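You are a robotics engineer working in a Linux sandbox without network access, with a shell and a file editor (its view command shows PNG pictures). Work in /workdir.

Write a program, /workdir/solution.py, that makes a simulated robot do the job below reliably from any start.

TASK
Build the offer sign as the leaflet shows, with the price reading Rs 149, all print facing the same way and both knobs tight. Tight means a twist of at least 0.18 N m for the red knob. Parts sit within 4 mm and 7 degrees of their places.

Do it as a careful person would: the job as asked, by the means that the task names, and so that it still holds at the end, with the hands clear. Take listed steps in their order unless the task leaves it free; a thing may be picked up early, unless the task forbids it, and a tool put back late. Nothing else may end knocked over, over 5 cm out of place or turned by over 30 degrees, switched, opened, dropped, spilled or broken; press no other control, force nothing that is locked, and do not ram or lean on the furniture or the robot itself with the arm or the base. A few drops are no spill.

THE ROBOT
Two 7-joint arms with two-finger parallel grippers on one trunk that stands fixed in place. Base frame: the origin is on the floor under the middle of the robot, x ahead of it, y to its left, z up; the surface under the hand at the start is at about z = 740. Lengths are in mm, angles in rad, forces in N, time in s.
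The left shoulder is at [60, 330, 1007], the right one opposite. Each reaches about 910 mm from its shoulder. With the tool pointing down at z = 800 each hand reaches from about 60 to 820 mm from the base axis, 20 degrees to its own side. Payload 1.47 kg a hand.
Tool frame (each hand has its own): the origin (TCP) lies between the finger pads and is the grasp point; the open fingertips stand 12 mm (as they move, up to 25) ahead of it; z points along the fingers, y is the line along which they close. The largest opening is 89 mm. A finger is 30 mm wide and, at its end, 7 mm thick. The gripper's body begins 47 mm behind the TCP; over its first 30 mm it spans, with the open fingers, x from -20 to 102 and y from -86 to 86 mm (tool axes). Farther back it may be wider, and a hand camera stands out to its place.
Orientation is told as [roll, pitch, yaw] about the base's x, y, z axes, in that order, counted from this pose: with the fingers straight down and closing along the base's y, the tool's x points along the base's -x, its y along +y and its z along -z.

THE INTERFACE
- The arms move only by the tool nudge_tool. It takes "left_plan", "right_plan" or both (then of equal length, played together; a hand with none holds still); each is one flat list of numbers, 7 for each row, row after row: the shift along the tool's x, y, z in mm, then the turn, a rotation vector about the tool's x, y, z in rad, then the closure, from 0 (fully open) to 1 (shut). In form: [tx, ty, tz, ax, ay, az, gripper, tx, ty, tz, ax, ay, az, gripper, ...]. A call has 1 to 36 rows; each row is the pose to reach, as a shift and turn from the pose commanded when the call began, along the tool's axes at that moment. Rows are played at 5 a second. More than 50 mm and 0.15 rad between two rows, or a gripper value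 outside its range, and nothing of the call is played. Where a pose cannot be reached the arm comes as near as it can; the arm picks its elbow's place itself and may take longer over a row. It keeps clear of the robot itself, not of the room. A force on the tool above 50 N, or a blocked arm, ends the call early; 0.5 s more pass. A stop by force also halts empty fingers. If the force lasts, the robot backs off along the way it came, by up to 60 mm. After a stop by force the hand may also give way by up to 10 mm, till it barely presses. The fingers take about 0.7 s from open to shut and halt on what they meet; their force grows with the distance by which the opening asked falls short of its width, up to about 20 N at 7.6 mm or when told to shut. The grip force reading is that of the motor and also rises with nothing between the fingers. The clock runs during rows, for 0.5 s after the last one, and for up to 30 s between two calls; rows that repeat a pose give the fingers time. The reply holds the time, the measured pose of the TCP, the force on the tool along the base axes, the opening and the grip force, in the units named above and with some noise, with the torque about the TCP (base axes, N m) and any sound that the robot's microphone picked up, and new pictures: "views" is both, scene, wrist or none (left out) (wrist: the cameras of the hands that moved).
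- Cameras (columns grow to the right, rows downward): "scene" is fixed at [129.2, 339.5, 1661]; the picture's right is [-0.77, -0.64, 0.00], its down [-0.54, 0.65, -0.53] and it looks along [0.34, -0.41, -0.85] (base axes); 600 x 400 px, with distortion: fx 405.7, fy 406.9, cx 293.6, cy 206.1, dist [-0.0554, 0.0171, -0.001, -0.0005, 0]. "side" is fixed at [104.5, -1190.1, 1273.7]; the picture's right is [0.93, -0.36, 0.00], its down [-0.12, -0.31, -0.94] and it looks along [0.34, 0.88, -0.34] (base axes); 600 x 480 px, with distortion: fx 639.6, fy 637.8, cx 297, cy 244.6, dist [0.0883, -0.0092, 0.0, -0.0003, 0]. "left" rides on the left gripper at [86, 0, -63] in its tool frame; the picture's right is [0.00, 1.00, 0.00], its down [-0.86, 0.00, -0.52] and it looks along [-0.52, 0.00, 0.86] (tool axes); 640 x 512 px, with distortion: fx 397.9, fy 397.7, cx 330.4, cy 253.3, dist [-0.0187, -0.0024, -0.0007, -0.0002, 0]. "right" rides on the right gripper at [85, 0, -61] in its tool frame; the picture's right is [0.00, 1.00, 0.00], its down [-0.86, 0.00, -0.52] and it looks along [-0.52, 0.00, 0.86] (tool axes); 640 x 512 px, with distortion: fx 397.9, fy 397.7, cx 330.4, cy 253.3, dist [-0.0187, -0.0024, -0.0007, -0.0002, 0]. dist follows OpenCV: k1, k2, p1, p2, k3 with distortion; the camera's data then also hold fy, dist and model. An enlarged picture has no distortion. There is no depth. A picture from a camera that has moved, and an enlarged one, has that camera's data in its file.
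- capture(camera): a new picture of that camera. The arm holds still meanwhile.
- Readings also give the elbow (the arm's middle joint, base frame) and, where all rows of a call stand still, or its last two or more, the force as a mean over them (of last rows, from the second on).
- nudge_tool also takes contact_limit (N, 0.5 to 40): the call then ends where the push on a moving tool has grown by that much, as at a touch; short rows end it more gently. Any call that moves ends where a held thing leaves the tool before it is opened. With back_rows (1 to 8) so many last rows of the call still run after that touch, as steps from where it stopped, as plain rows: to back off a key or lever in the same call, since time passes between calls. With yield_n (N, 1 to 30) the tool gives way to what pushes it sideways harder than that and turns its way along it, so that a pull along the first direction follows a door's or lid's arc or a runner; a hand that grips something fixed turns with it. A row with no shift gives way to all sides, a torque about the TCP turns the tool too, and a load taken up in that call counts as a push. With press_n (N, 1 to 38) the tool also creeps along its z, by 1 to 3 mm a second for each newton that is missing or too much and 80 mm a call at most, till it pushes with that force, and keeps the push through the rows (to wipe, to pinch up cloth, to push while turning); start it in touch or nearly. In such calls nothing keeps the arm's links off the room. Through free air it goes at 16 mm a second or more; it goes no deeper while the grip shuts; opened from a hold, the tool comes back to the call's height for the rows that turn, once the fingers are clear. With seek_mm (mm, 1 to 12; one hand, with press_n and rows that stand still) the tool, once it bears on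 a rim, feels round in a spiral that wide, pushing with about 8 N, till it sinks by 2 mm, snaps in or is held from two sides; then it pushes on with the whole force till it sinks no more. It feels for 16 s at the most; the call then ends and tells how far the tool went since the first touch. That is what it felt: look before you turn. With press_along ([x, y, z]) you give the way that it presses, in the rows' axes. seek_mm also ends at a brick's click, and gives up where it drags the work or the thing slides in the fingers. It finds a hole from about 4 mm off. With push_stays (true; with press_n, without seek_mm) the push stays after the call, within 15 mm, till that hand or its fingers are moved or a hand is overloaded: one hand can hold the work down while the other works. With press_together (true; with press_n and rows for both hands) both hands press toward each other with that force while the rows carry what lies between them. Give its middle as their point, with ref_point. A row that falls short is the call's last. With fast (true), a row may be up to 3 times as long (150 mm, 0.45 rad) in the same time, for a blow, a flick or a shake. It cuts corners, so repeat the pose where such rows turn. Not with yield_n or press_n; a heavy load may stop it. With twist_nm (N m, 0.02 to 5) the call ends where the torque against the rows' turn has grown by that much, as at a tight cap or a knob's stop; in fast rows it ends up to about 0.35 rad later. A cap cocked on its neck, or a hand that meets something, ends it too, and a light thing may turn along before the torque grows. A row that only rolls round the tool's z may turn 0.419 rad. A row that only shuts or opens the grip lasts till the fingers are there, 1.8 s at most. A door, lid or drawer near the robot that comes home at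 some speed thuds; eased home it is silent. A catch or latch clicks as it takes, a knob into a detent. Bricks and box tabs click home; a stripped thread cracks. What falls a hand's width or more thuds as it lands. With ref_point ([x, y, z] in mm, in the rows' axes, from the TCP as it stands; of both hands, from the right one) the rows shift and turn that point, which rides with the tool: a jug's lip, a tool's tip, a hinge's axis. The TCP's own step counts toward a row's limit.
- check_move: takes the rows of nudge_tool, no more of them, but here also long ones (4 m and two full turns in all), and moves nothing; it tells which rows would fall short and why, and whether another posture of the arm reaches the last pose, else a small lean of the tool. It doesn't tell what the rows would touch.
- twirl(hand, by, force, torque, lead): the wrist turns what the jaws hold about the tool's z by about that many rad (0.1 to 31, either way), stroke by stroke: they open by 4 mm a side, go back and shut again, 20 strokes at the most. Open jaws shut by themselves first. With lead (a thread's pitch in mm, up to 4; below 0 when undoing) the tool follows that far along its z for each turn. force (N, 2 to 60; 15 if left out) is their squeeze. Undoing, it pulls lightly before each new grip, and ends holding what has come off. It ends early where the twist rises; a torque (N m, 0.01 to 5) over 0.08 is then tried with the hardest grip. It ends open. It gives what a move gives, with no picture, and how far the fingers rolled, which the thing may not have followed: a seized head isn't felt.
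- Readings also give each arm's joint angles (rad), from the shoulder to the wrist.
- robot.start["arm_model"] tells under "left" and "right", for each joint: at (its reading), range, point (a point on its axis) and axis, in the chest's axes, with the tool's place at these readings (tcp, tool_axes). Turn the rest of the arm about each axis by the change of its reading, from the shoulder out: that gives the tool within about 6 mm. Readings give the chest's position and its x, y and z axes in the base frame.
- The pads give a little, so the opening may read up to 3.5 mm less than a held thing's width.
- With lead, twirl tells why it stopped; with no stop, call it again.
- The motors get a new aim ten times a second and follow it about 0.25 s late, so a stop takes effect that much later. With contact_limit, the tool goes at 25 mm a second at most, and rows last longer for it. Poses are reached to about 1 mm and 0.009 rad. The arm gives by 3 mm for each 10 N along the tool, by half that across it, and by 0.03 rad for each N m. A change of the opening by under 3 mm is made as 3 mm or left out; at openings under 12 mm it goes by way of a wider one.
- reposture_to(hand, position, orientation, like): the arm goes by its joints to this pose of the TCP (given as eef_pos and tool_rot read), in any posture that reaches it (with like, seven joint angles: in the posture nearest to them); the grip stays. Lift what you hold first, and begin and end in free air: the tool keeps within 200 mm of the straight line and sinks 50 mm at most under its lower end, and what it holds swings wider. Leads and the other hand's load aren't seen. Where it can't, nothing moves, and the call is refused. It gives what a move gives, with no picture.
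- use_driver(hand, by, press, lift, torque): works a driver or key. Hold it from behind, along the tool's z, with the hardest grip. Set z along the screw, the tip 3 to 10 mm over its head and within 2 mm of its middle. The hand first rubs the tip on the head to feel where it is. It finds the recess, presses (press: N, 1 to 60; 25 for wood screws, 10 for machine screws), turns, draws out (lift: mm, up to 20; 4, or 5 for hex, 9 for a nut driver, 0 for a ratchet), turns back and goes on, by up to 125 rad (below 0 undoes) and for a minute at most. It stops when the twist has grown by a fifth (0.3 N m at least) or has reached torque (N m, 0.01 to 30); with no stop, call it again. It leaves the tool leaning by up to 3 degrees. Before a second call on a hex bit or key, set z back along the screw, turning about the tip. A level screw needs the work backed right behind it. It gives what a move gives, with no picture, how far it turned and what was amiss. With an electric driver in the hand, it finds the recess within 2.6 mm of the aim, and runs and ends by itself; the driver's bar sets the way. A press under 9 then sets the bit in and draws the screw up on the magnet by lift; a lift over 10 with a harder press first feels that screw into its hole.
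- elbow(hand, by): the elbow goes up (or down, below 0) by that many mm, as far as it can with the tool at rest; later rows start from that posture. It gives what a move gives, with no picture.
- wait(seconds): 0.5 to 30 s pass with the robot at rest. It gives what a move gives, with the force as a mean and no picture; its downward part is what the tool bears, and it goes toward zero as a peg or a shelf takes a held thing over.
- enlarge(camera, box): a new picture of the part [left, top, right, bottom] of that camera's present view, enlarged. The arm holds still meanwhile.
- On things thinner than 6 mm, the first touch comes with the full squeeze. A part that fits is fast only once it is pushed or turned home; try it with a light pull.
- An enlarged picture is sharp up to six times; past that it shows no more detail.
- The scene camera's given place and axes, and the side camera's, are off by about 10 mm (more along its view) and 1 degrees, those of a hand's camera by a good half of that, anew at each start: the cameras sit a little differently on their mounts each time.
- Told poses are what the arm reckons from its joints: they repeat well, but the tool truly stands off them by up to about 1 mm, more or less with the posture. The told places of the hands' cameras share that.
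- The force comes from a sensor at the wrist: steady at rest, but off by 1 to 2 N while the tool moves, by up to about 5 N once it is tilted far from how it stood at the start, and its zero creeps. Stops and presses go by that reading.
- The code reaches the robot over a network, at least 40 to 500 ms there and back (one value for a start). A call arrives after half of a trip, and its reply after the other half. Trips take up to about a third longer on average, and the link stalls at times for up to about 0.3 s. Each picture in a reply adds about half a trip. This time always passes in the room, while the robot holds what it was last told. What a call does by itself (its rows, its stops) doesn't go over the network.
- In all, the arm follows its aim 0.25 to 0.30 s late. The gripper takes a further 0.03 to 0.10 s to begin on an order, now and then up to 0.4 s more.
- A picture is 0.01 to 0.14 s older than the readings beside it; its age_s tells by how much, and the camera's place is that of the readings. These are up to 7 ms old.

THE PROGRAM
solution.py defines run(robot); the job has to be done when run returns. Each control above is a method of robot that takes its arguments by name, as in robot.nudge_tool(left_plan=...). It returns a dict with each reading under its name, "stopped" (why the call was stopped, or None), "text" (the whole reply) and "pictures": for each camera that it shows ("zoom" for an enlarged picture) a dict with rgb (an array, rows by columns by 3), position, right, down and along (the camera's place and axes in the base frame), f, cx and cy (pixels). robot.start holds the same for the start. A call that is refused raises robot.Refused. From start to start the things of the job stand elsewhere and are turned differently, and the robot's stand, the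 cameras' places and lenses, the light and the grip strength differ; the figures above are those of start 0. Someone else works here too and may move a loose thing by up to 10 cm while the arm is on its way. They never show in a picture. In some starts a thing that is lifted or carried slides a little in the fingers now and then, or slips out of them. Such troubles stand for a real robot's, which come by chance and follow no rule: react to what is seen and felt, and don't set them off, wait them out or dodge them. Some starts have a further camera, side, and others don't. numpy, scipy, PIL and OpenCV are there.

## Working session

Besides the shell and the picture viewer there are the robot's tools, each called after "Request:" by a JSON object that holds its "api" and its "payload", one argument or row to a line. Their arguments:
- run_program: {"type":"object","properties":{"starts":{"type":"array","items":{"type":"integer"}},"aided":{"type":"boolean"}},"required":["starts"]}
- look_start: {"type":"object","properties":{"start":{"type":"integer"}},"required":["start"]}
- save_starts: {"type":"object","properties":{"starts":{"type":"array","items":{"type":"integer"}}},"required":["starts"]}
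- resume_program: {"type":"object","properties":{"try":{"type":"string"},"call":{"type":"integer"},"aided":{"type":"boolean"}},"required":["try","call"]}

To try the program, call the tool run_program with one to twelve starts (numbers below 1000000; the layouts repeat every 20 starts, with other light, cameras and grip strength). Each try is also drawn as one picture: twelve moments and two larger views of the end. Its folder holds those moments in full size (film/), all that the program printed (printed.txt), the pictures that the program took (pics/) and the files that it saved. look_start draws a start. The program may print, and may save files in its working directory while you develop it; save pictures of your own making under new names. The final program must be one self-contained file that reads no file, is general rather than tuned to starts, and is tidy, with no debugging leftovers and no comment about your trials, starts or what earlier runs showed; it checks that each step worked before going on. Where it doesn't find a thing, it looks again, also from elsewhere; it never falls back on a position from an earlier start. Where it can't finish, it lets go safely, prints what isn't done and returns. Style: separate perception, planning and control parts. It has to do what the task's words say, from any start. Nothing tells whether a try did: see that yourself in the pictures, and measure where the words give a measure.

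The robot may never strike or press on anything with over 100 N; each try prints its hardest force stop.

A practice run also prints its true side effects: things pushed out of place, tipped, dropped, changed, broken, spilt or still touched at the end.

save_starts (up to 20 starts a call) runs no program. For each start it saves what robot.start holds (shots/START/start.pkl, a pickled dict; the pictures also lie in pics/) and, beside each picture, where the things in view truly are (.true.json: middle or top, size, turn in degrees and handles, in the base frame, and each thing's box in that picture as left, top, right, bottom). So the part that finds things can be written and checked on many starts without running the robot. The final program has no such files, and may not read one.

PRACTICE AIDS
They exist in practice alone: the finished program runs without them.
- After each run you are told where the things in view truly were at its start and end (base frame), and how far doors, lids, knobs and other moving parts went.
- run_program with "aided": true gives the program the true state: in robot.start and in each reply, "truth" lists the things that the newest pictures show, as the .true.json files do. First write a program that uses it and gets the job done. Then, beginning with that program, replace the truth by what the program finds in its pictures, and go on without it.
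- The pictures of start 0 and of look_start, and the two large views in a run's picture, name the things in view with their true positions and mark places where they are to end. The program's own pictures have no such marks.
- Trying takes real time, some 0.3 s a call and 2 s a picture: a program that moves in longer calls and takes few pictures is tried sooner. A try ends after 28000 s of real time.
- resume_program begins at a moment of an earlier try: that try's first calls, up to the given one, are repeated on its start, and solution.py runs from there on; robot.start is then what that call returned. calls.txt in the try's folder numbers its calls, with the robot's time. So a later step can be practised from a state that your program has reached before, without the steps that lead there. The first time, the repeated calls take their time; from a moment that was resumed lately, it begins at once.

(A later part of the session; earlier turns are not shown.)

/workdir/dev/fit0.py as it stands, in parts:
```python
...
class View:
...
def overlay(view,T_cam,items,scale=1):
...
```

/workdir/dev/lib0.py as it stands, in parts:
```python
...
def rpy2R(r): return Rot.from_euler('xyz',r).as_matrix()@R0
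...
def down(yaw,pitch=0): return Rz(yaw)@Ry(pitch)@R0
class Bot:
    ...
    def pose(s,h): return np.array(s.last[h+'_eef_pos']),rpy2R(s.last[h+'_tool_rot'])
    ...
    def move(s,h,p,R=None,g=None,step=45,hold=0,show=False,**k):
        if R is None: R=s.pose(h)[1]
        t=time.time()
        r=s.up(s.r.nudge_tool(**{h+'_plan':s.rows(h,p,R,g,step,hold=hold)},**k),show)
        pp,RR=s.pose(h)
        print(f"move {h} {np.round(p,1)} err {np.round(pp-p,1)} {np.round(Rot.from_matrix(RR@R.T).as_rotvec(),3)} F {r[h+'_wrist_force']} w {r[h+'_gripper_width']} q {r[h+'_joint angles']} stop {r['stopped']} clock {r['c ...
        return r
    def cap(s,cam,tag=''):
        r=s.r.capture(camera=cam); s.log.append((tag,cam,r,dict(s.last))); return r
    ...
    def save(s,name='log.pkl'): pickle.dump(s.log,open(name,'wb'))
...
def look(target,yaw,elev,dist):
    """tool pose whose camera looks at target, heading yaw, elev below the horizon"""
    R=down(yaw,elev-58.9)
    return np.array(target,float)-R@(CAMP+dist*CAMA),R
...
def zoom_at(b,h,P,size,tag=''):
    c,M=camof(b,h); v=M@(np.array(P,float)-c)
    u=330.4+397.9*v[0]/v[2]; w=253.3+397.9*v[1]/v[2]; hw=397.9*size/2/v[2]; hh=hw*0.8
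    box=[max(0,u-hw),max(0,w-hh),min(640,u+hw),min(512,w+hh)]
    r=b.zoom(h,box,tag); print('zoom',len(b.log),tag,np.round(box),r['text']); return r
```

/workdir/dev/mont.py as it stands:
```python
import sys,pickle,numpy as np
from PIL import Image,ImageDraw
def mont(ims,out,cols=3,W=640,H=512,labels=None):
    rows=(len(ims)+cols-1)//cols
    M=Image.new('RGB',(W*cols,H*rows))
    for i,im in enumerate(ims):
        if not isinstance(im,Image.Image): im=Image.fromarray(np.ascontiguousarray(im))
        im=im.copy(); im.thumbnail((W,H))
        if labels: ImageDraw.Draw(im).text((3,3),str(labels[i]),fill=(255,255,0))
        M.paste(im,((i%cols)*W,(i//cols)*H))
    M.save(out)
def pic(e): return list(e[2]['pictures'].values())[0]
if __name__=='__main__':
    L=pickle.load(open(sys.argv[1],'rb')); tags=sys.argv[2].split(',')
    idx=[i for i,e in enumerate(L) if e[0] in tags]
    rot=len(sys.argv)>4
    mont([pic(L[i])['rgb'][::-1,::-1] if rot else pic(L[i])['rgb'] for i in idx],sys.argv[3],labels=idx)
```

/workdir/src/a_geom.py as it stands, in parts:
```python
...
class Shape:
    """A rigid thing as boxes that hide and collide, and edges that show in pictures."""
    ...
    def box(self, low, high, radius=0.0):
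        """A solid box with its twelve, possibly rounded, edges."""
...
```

View /tmp/a.png

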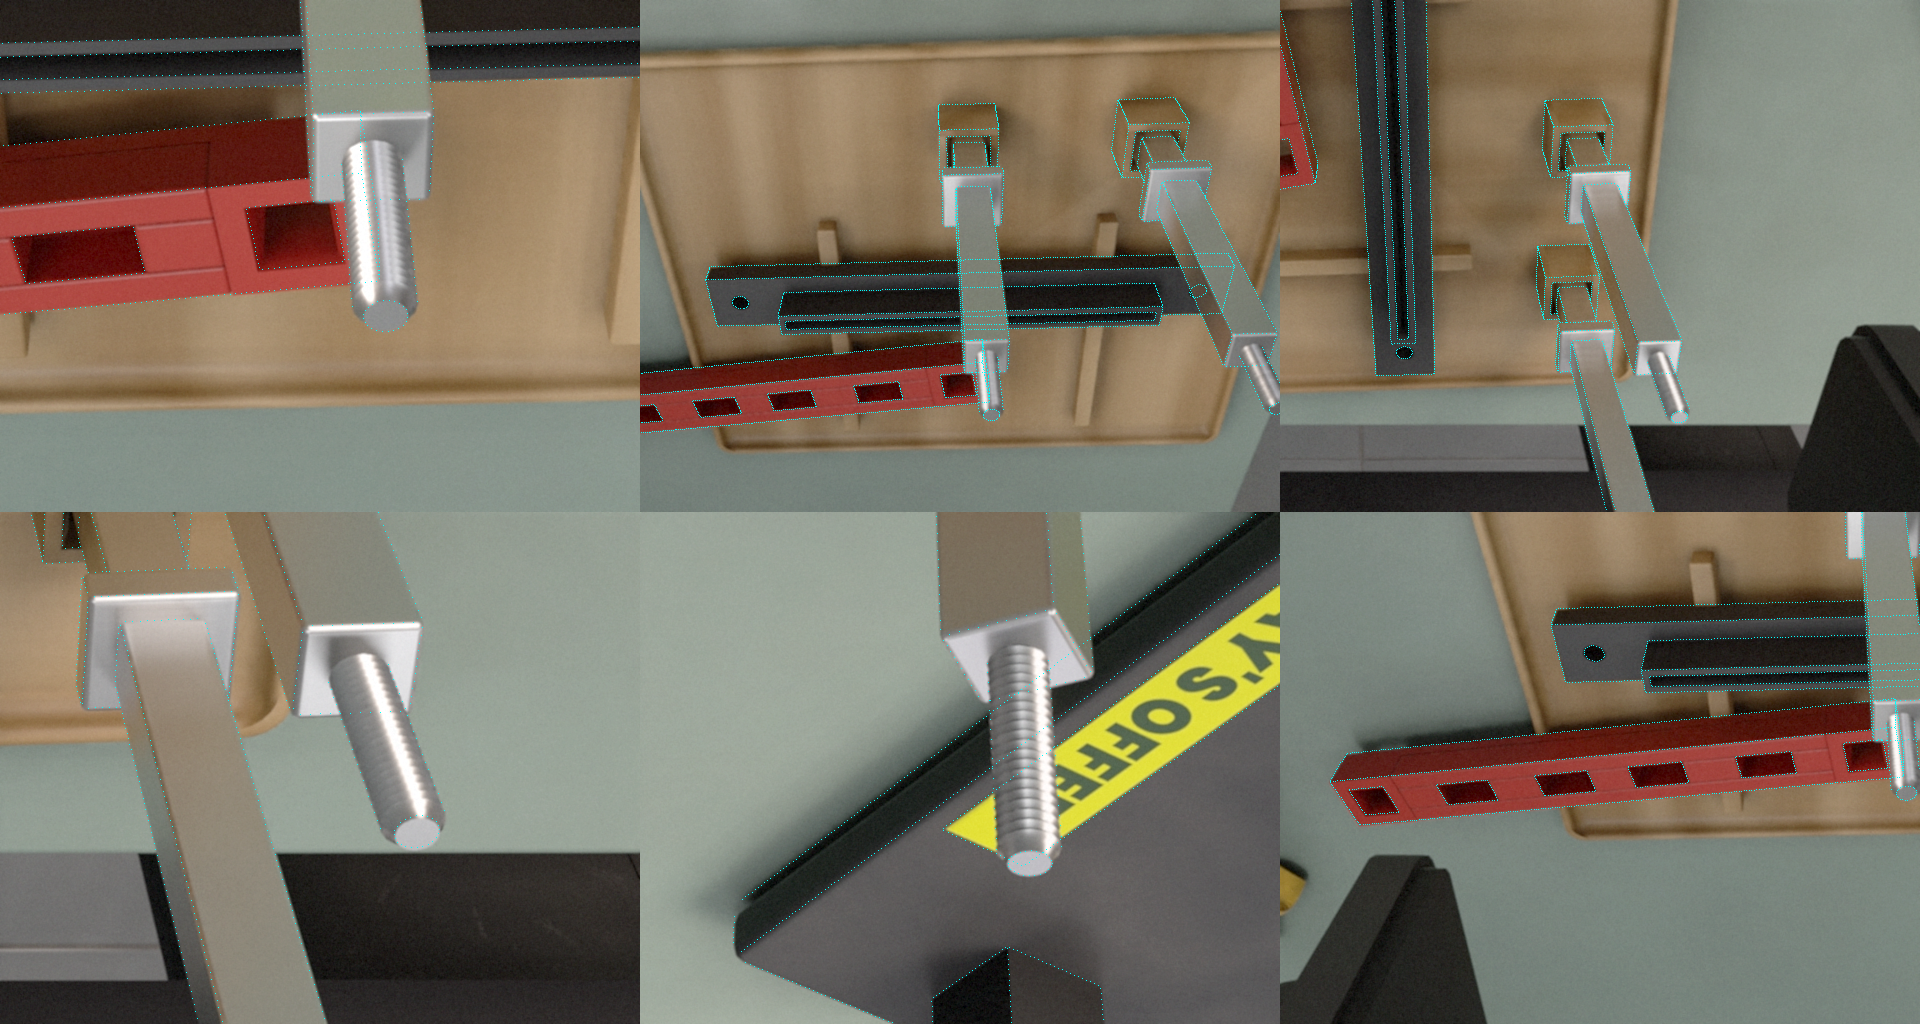

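View /tmp/b.png

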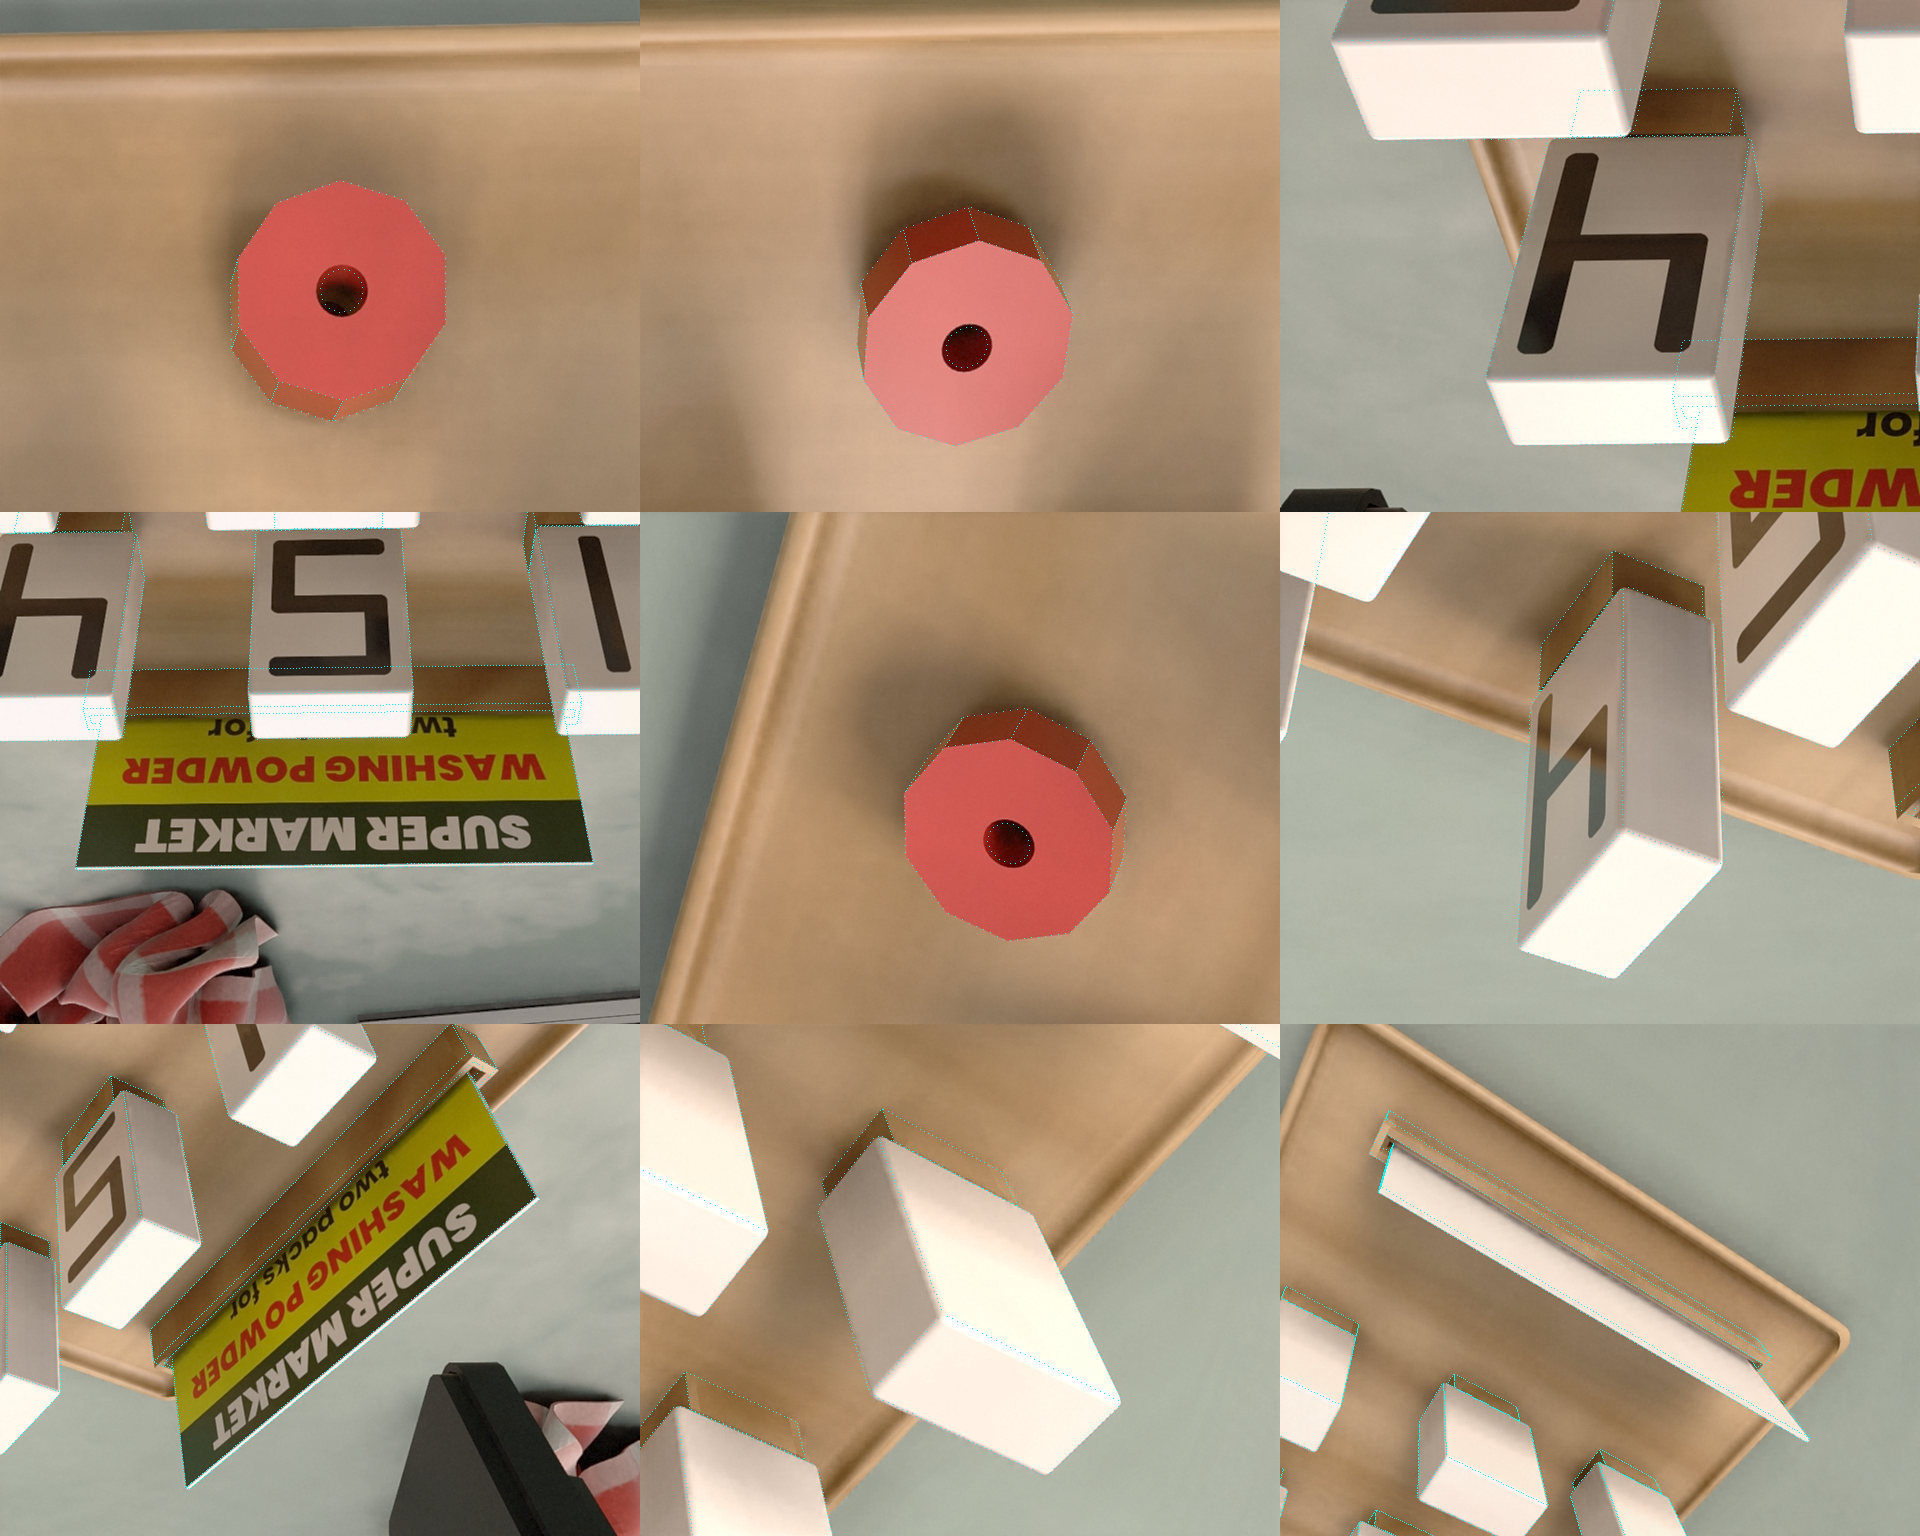

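```bash
cd /workdir; cat > solution.py <<'E'
import os,sys
sys.path.insert(0,'/workdir/dev')
from lib0 import *
def run(robot):
    b=Bot(robot)
    r=robot.check_move(left_plan=[-400,0,200,0,0,0,0, -400,0,200,0,0,1.5,0, -100,0,200,0,0,3,0]); print(r)
    r=robot.check_move(left_plan=[-100,0,100,0,0,0,0]); print(r)
    r=robot.check_move(left_plan=[-60,-440,100,0,0,0,0]); print(r)
    r=robot.check_move(left_plan=[0,0,100,0,0,1.5,0]); print(r)
    T=[450,120,980]
    b.move('left',T,down(0))
    p,R=look([430,120,1030],90,5,380)
    b.move('right',p,R)
    b.cap('right','side')
    p,R=look([450,120,990],90,5,230)
    b.move('right',p,R)
    zoom_at(b,'right',[450,120,990],140,'side')
    b.move('left',T,g=1,hold=5); zoom_at(b,'right',[450,120,990],140,'side');b.cap('left','own')
    b.move('left',T,down(90),hold=2); zoom_at(b,'right',[450,120,990],140,'side')
    for g in (0.85,0.7,0.5,0.25,0):
        b.move('left',T,g=g,hold=5); zoom_at(b,'right',[450,120,990],140,'side'); b.cap('left','own')
    p,R=look([450,120,1040],90,5,400)
    b.move('right',p,R); b.cap('right','side')
    b.move('left',T,g=0.7,hold=5); b.cap('right','side')
    b.move('left',T,down(180),hold=2); b.cap('right','side')
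    b.save()
E
```

```text
(no output)
```

Request:
{"api": "run_program", "payload": {
  "starts": [0]
}}

```text
start 0: the program ran to its end; ended at 35 s after 35 calls; force stops 0; side effects: none; picture: runs/005_start0/film.png
truly, at the start (base frame, mm): sign foot middle [439.0, -47.0, 757.0], turned -147.0 degrees; sign post middle [369.0, 179.0, 824.0], turned -88.0 degrees; sign post middle [439.0, 182.0, 824.0], turned -88.0 degrees; red price rail middle [536.0, 315.0, 761.0], turned -170.0 degrees; rupee price block middle [426.0, -318.0, 781.0], turned -89.0 degrees; one price block middle [499.0, -242.0, 781.0], turned -89.0 degrees; four price block middle [502.0, -386.0, 781.0], turned -89.0 degrees; nine price block middle [424.0, -243.0, 781.0], turned -89.0 degrees; black top rail middle [436.0, 252.0, 768.0], turned 2.0 degrees; offer poster middle [573.0, -313.0, 781.0], turned -89.0 degrees; red knob middle [368.0, -276.0, 754.0], turned 91.0 degrees; red knob middle [369.0, -356.0, 754.0], turned 91.0 degrees; seven price block middle [427.0, -390.0, 781.0], turned -89.0 degrees; five price block middle [501.0, -314.0, 781.0], turned -89.0 degrees; price block tray middle [466.0, -314.0, 752.0], turned -89.0 degrees; sign frame tray middle [435.0, 257.0, 754.0], turned -88.0 degrees
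truly, at the end (base frame, mm): sign foot middle [439.0, -47.0, 757.0], turned -147.0 degrees; sign post middle [369.0, 179.0, 824.0], turned -88.0 degrees; sign post middle [439.0, 182.0, 824.0], turned -88.0 degrees; red price rail middle [536.0, 315.0, 761.0], turned -170.0 degrees; rupee price block middle [426.0, -318.0, 781.0], turned -89.0 degrees; one price block middle [499.0, -242.0, 781.0], turned -89.0 degrees; four price block middle [502.0, -386.0, 781.0], turned -89.0 degrees; nine price block middle [424.0, -243.0, 781.0], turned -89.0 degrees; black top rail middle [436.0, 252.0, 768.0], turned 2.0 degrees; offer poster middle [573.0, -313.0, 781.0], turned -89.0 degrees; red knob middle [368.0, -276.0, 754.0], turned 91.0 degrees; red knob middle [369.0, -356.0, 754.0], turned 91.0 degrees; sign frame tray middle [435.0, 257.0, 754.0], turned -88.0 degrees; five price block middle [501.0, -314.0, 781.0], turned -89.0 degrees; seven price block middle [427.0, -390.0, 781.0], turned -89.0 degrees; price block tray middle [466.0, -314.0, 752.0], turned -89.0 degrees
] F [-0.9, 0.0, 0.4] w 88.7 q [2.115, -2.018, -0.696, 2.293, -1.208, 1.761, -3.06] stop None clock 6.2 real 0.8
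zoom 2 side [338. 231. 473. 339.] 4.68 times; it has an f, cx and cy of its own
move left [450 120 980] err [ 0.2  0.  -0.5] [-0.002 -0.    -0.   ] F [0.0, -0.1, 0.2] w 0.0 q [0.707, -0.098, -0.206, 2.112, -0.021, 1.124, -2.628] stop None clock 9.0 real 2.0
zoom 3 side [338. 230. 473. 339.] 4.69 times; it has an f, cx and cy of its own
move left [450 120 980] err [0.4 0.1 0.2] [ 0.     0.    -0.004] F [-0.2, 0.0, 0.1] w 0.0 q [0.614, -0.096, -0.117, 2.108, -0.012, 1.127, -1.072] stop None clock 13.1 real 3.2
zoom 5 side [338. 230. 473. 339.] 4.69 times; it has an f, cx and cy of its own
move left [450 120 980] err [-0.3 -0.7  0.1] [ 0.     0.    -0.001] F [0.0, 0.0, 0.3] w 12.8 q [0.614, -0.098, -0.115, 2.11, -0.012, 1.127, -1.07] stop None clock 15.5 real 1.6
zoom 6 side [338. 230. 473. 339.] 4.69 times; it has an f, cx and cy of its own
move left [450 120 980] err [-0.3  0.7  0.3] [0. 0. 0.] F [0.0, 0.0, 0.2] w 26.9 q [0.613, -0.099, -0.117, 2.112, -0.012, 1.127, -1.073] stop None clock 18.2 real 1.4
zoom 8 side [338. 230. 473. 339.] 4.69 times; it has an f, cx and cy of its own
move left [450 120 980] err [ 0.4  0.  -0.7] [0. 0. 0.] F [0.1, -0.1, 0.0] w 44.0 q [0.613, -0.096, -0.117, 2.112, -0.012, 1.126, -1.073] stop None clock 20.9 real 1.4
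zoom 10 side [338. 230. 473. 339.] 4.69 times; it has an f, cx and cy of its own
move left [450 120 980] err [-0.5 -0.2  0.3] [0. 0. 0.] F [0.0, -0.2, 0.0] w 66.8 q [0.614, -0.098, -0.115, 2.11, -0.012, 1.127, -1.072] stop None clock 23.9 real 1.6
zoom 12 side [338. 230. 473. 339.] 4.69 times; it has an f, cx and cy of its own
move left [450 120 980] err [0.5 0.5 0.2] [0. 0. 0.] F [0.1, -0.2, 0.0] w 88.7 q [0.613, -0.096, -0.117, 2.108, -0.012, 1.127, -1.073] stop None clock 26.6 real 1.4
zoom 14 side [338. 230. 473. 339.] 4.69 times; it has an f, cx and cy of its own
move right [ 450.  -177.7 1107.6] err [-18.5 -12.6 -31.3] [-0.171  0.17  -0.326] F [-1.1, 0.0, 0.4] w 88.7 q [2.121, -2.012, -0.693, 2.286, -1.201, 1.761, -3.063] stop None clock 28.2 real 0.7
move left [450 120 980] err [-0.2 -0.1  0.1] [0.    0.    0.001] F [0.1, -0.1, 0.1] w 26.9 q [0.613, -0.098, -0.115, 2.11, -0.012, 1.127, -1.072] stop None clock 31.0 real 1.7
move left [450 120 980] err [-0.1 -0.1 -0.1] [-0.     0.002  0.002] F [0.0, 0.2, 0.0] w 26.9 q [0.524, -0.094, -0.028, 2.108, -0.002, 1.129, 0.497] stop None clock 34.8 real 2.6
```

```bash
cd /workdir; cat runs/005_start0/printed.txt | cut -c1-900; python3 dev/mont.py runs/005_start0/log.pkl side /tmp/a.png r;  python3 dev/mont.py runs/005_start0/log.pkl own /tmp/b.png
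```

```text
{'stopped': None, 'text': 'left hand would fall short: row 1, 2, 3 (row 1: the arm is stretched; short by 51.0 mm and 0.0 rad; another posture of the arm reaches the last pose)', 'left hand would fall short': 'row 1, 2, 3 (row 1: the arm is stretched; short by 51.0 mm and 0.0 rad; another posture of the arm reaches the last pose)', 'pictures': {}}
{'stopped': None, 'text': 'every row is in reach', 'every row is in reach': '', 'pictures': {}}
{'stopped': None, 'text': 'left hand would fall short: row 1 (row 1: the arm is stretched; short by 99.0 mm and 0.0 rad; no clear posture reaches the last pose from here; it does with the tool turned by [-0.367, -0.367, 0.0] rad about the base axes)', 'left hand would fall short': 'row 1 (row 1: the arm is stretched; short by 99.0 mm and 0.0 rad; no clear posture reaches the last pose from here; it does with the tool turned by [-0.367, -0.367, 0.0] rad about the base axes)', 'pictures': {}}
{'stopped': None, 'text': 'every row is in reach', 'every row is in reach': '', 'pictures': {}}
move left [450 120 980] err [0.6 0.5 0.5] [-0.     0.002  0.003] F [0.3, -0.4, 0.2] w 88.7 q [0.705, -0.096, -0.208, 2.107, -0.021, 1.131, -2.63] stop None clock 2.0 real 1.0
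move right [ 430.  -157.8 1095.9] err [  1.9 -44.  -20.6] [-0.175  0.177 -0.342] F [-0.6, -0.3, 0.6] w 88.7 q [2.103, -2.021, -0.681, 2.285, -1.194, 1.782, -3.061] stop None clock 5.0 real 2.2
move right [ 450.    -8.4 1042.9] err [ -17.9 -182.6   31.6] [-0.17   0.171 -0.335] F [-0.9, 0.0, 0.4] w 88.7 q [2.115, -2.018, -0.696, 2.293, -1.208, 1.761, -3.06] stop None clock 6.2 real 0.8
zoom 2 side [338. 231. 473. 339.] 4.68 times; it has an f, cx and cy of its own
move left [450 120 980] err [ 0.2  0.  -0.5] [-0.002 -0.    -0.   ] F [0.0, -0.1, 0.2] w 0.0 q [0.707, -0.098, -0.206, 2.112, -0.021, 1.124, -2.628] stop None clock 9.0 real 2.0
zoom 3 side [338. 230. 473. 339.] 4.69 times; it has an f, cx and cy of its own
move left [450 120 980] err [0.4 0.1 0.2] [ 0.     0.    -0.004] F [-0.2, 0.0, 0.1] w 0.0 q [0.614, -0.096, -0.117, 2.108, -0.012, 1.127, -1.072] stop None clock 13.1 real 3.2
zoom 5 side [338. 230. 473. 339.] 4.69 times; it has an f, cx and cy of its own
move left [450 120 980] err [-0.3 -0.7  0.1] [ 0.     0.    -0.001] F [0.0, 0.0, 0.3] w 12.8 q [0.614, -0.098, -0.115, 2.11, -0.012, 1.127, -1.07] stop None clock 15.5 real 1.6
zoom 6 side [338. 230. 473. 339.] 4.69 times; it has an f, cx and cy of its own
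move left [450 120 980] err [-0.3  0.7  0.3] [0. 0. 0.] F [0.0, 0.0, 0.2] w 26.9 q [0.613, -0.099, -0.117, 2.112, -0.012, 1.127, -1.073] stop None clock 18.2 real 1.4
zoom 8 side [338. 230. 473. 339.] 4.69 times; it has an f, cx and cy of its own
move left [450 120 980] err [ 0.4  0.  -0.7] [0. 0. 0.] F [0.1, -0.1, 0.0] w 44.0 q [0.613, -0.096, -0.117, 2.112, -0.012, 1.126, -1.073] stop None clock 20.9 real 1.4
zoom 10 side [338. 230. 473. 339.] 4.69 times; it has an f, cx and cy of its own
move left [450 120 980] err [-0.5 -0.2  0.3] [0. 0. 0.] F [0.0, -0.2, 0.0] w 66.8 q [0.614, -0.098, -0.115, 2.11, -0.012, 1.127, -1.072] stop None clock 23.9 real 1.6
zoom 12 side [338. 230. 473. 339.] 4.69 times; it has an f, cx and cy of its own
move left [450 120 980] err [0.5 0.5 0.2] [0. 0. 0.] F [0.1, -0.2, 0.0] w 88.7 q [0.613, -0.096, -0.117, 2.108, -0.012, 1.127, -1.073] stop None clock 26.6 real 1.4
zoom 14 side [338. 230. 473. 339.] 4.69 times; it has an f, cx and cy of its own
move right [ 450.  -177.7 1107.6] err [-18.5 -12.6 -31.3] [-0.171  0.17  -0.326] F [-1.1, 0.0, 0.4] w 88.7 q [2.121, -2.012, -0.693, 2.286, -1.201, 1.761, -3.063] stop None clock 28.2 real 0.7
move left [450 120 980] err [-0.2 -0.1  0.1] [0.    0.    0.001] F [0.1, -0.1, 0.1] w 26.9 q [0.613, -0.098, -0.115, 2.11, -0.012, 1.127, -1.072] stop None clock 31.0 real 1.7
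move left [450 120 980] err [-0.1 -0.1 -0.1] [-0.     0.002  0.002] F [0.0, 0.2, 0.0] w 26.9 q [0.524, -0.094, -0.028, 2.108, -0.002, 1.129, 0.497] stop None clock 34.8 real 2.6
```

View /tmp/a.png

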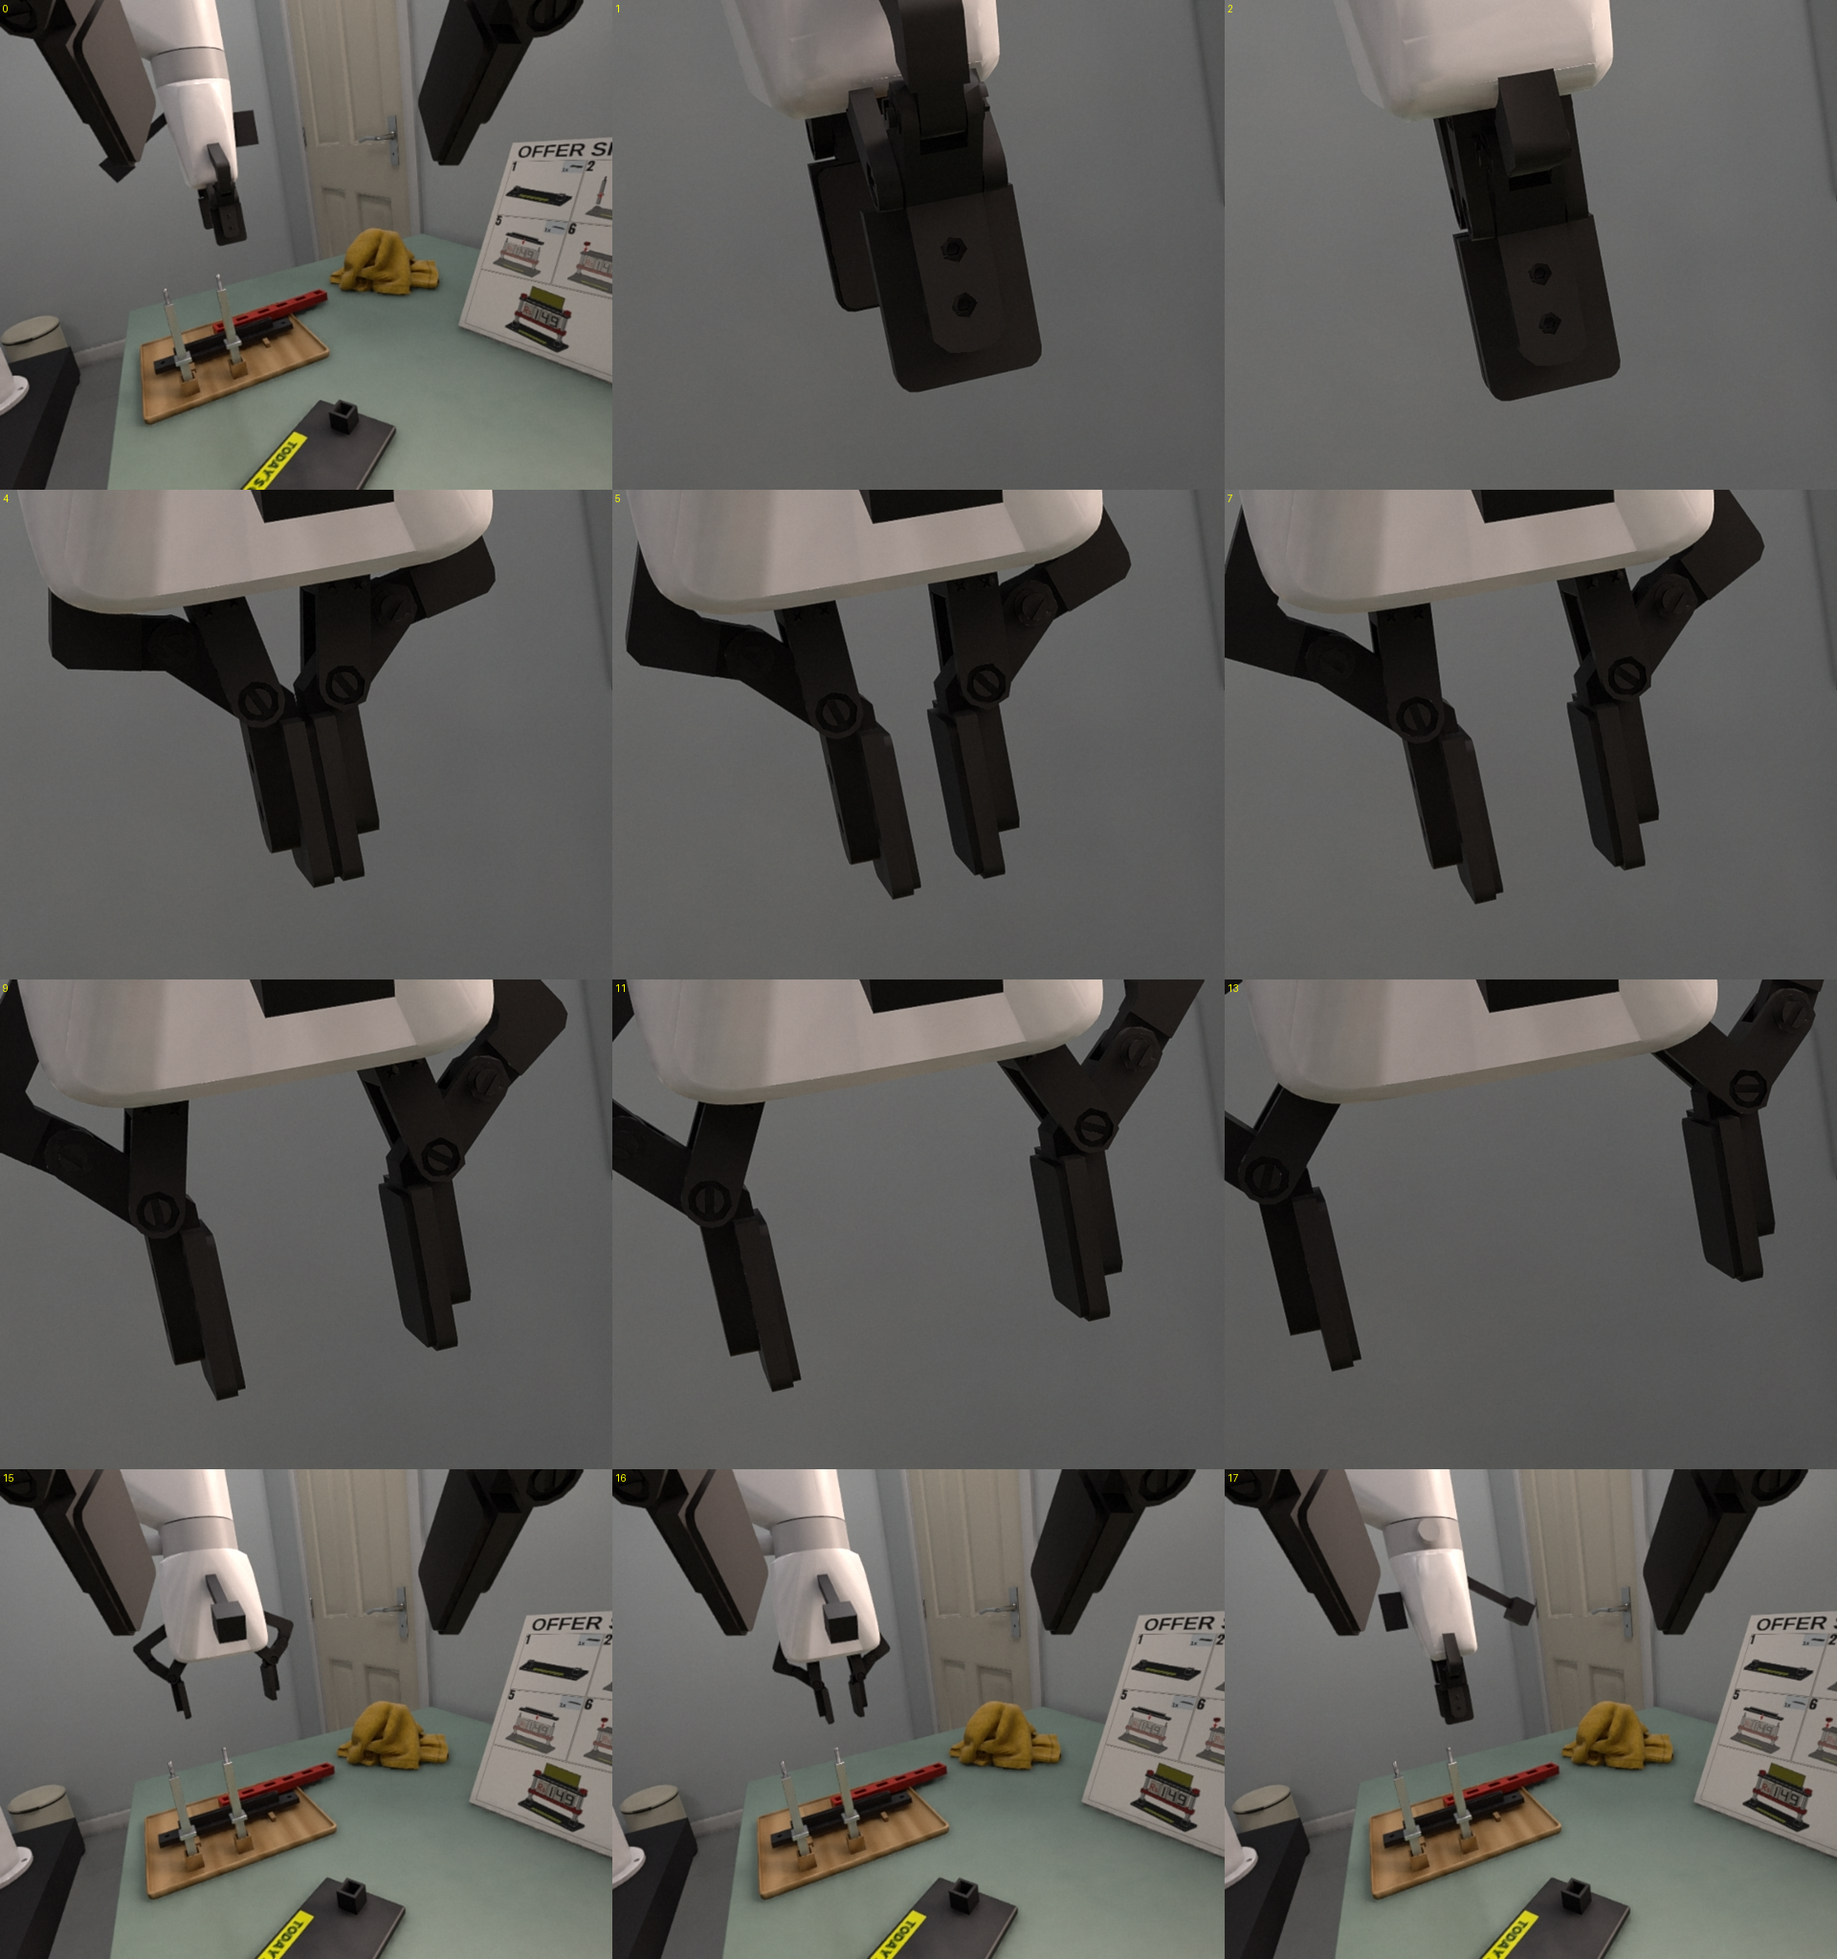

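```bash
cd /workdir/dev; cat > meas5.py <<'E'
from fit0 import *
from mont import *
from lib0 import rpy2R
L=pickle.load(open('/workdir/runs/005_start0/log.pkl','rb'))
M=pickle.load(open('/tmp/m4.pkl','rb'))[0]['right']
def tip(w): return np.sqrt(55**2-(w/2-9)**2)-30.2
def grip(w):
    s=Shape(); t=tip(w); h=w/2
    for k in (1,-1):
        for x,y0,y1,z0,z1 in ((16,h,h+7,t-42,t),(9,h+7,h+14,t-42,t-6),(14,h+1,h+22,t-62,t-42),(9,h+22,h+42+(89-w)*.13,t-95,t-52)):
            ys=sorted((k*y0,k*y1)); s.box((-x,ys[0],z0),(x,ys[1],z1))
    s.box((-22,-54,-80),(22,54,-47)); s.box((-38,-54,-150),(38,54,-80)); s.box((-40,-40,-250),(40,40,-150)); s.box((72,-14,-92),(110,14,-55)); s.box((30,-6,-130),(80,6,-80)); s.box((-60,-20,-112),(-30,20,-72))
    return s
ims=[]
for i in (1,4,7,13,0,15,16,17):
    e=L[i]; v=View(pic(e),'right'); st=e[3]; T=pose(np.array(st['left_eef_pos'])+[-1,1.5,0],rpy2R(st['left_tool_rot']))
    im=overlay(v,v.told@M,[(grip(st['left_gripper_width']),T)])[::-1,::-1]
    if i in (0,15,16,17): im=cv2.resize(im[20:290,70:400],None,fx=1.9,fy=1.9)
    ims.append(im)
mont(ims,'/tmp/a.png')
print([round(tip(w),1) for w in (0,12,20,27,44,67,89)])
E
python3 meas5.py
```

```text
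[np.float64(24.1), np.float64(24.7), np.float64(24.8), np.float64(24.6), np.float64(23.2), np.float64(19.0), np.float64(11.8)]
```

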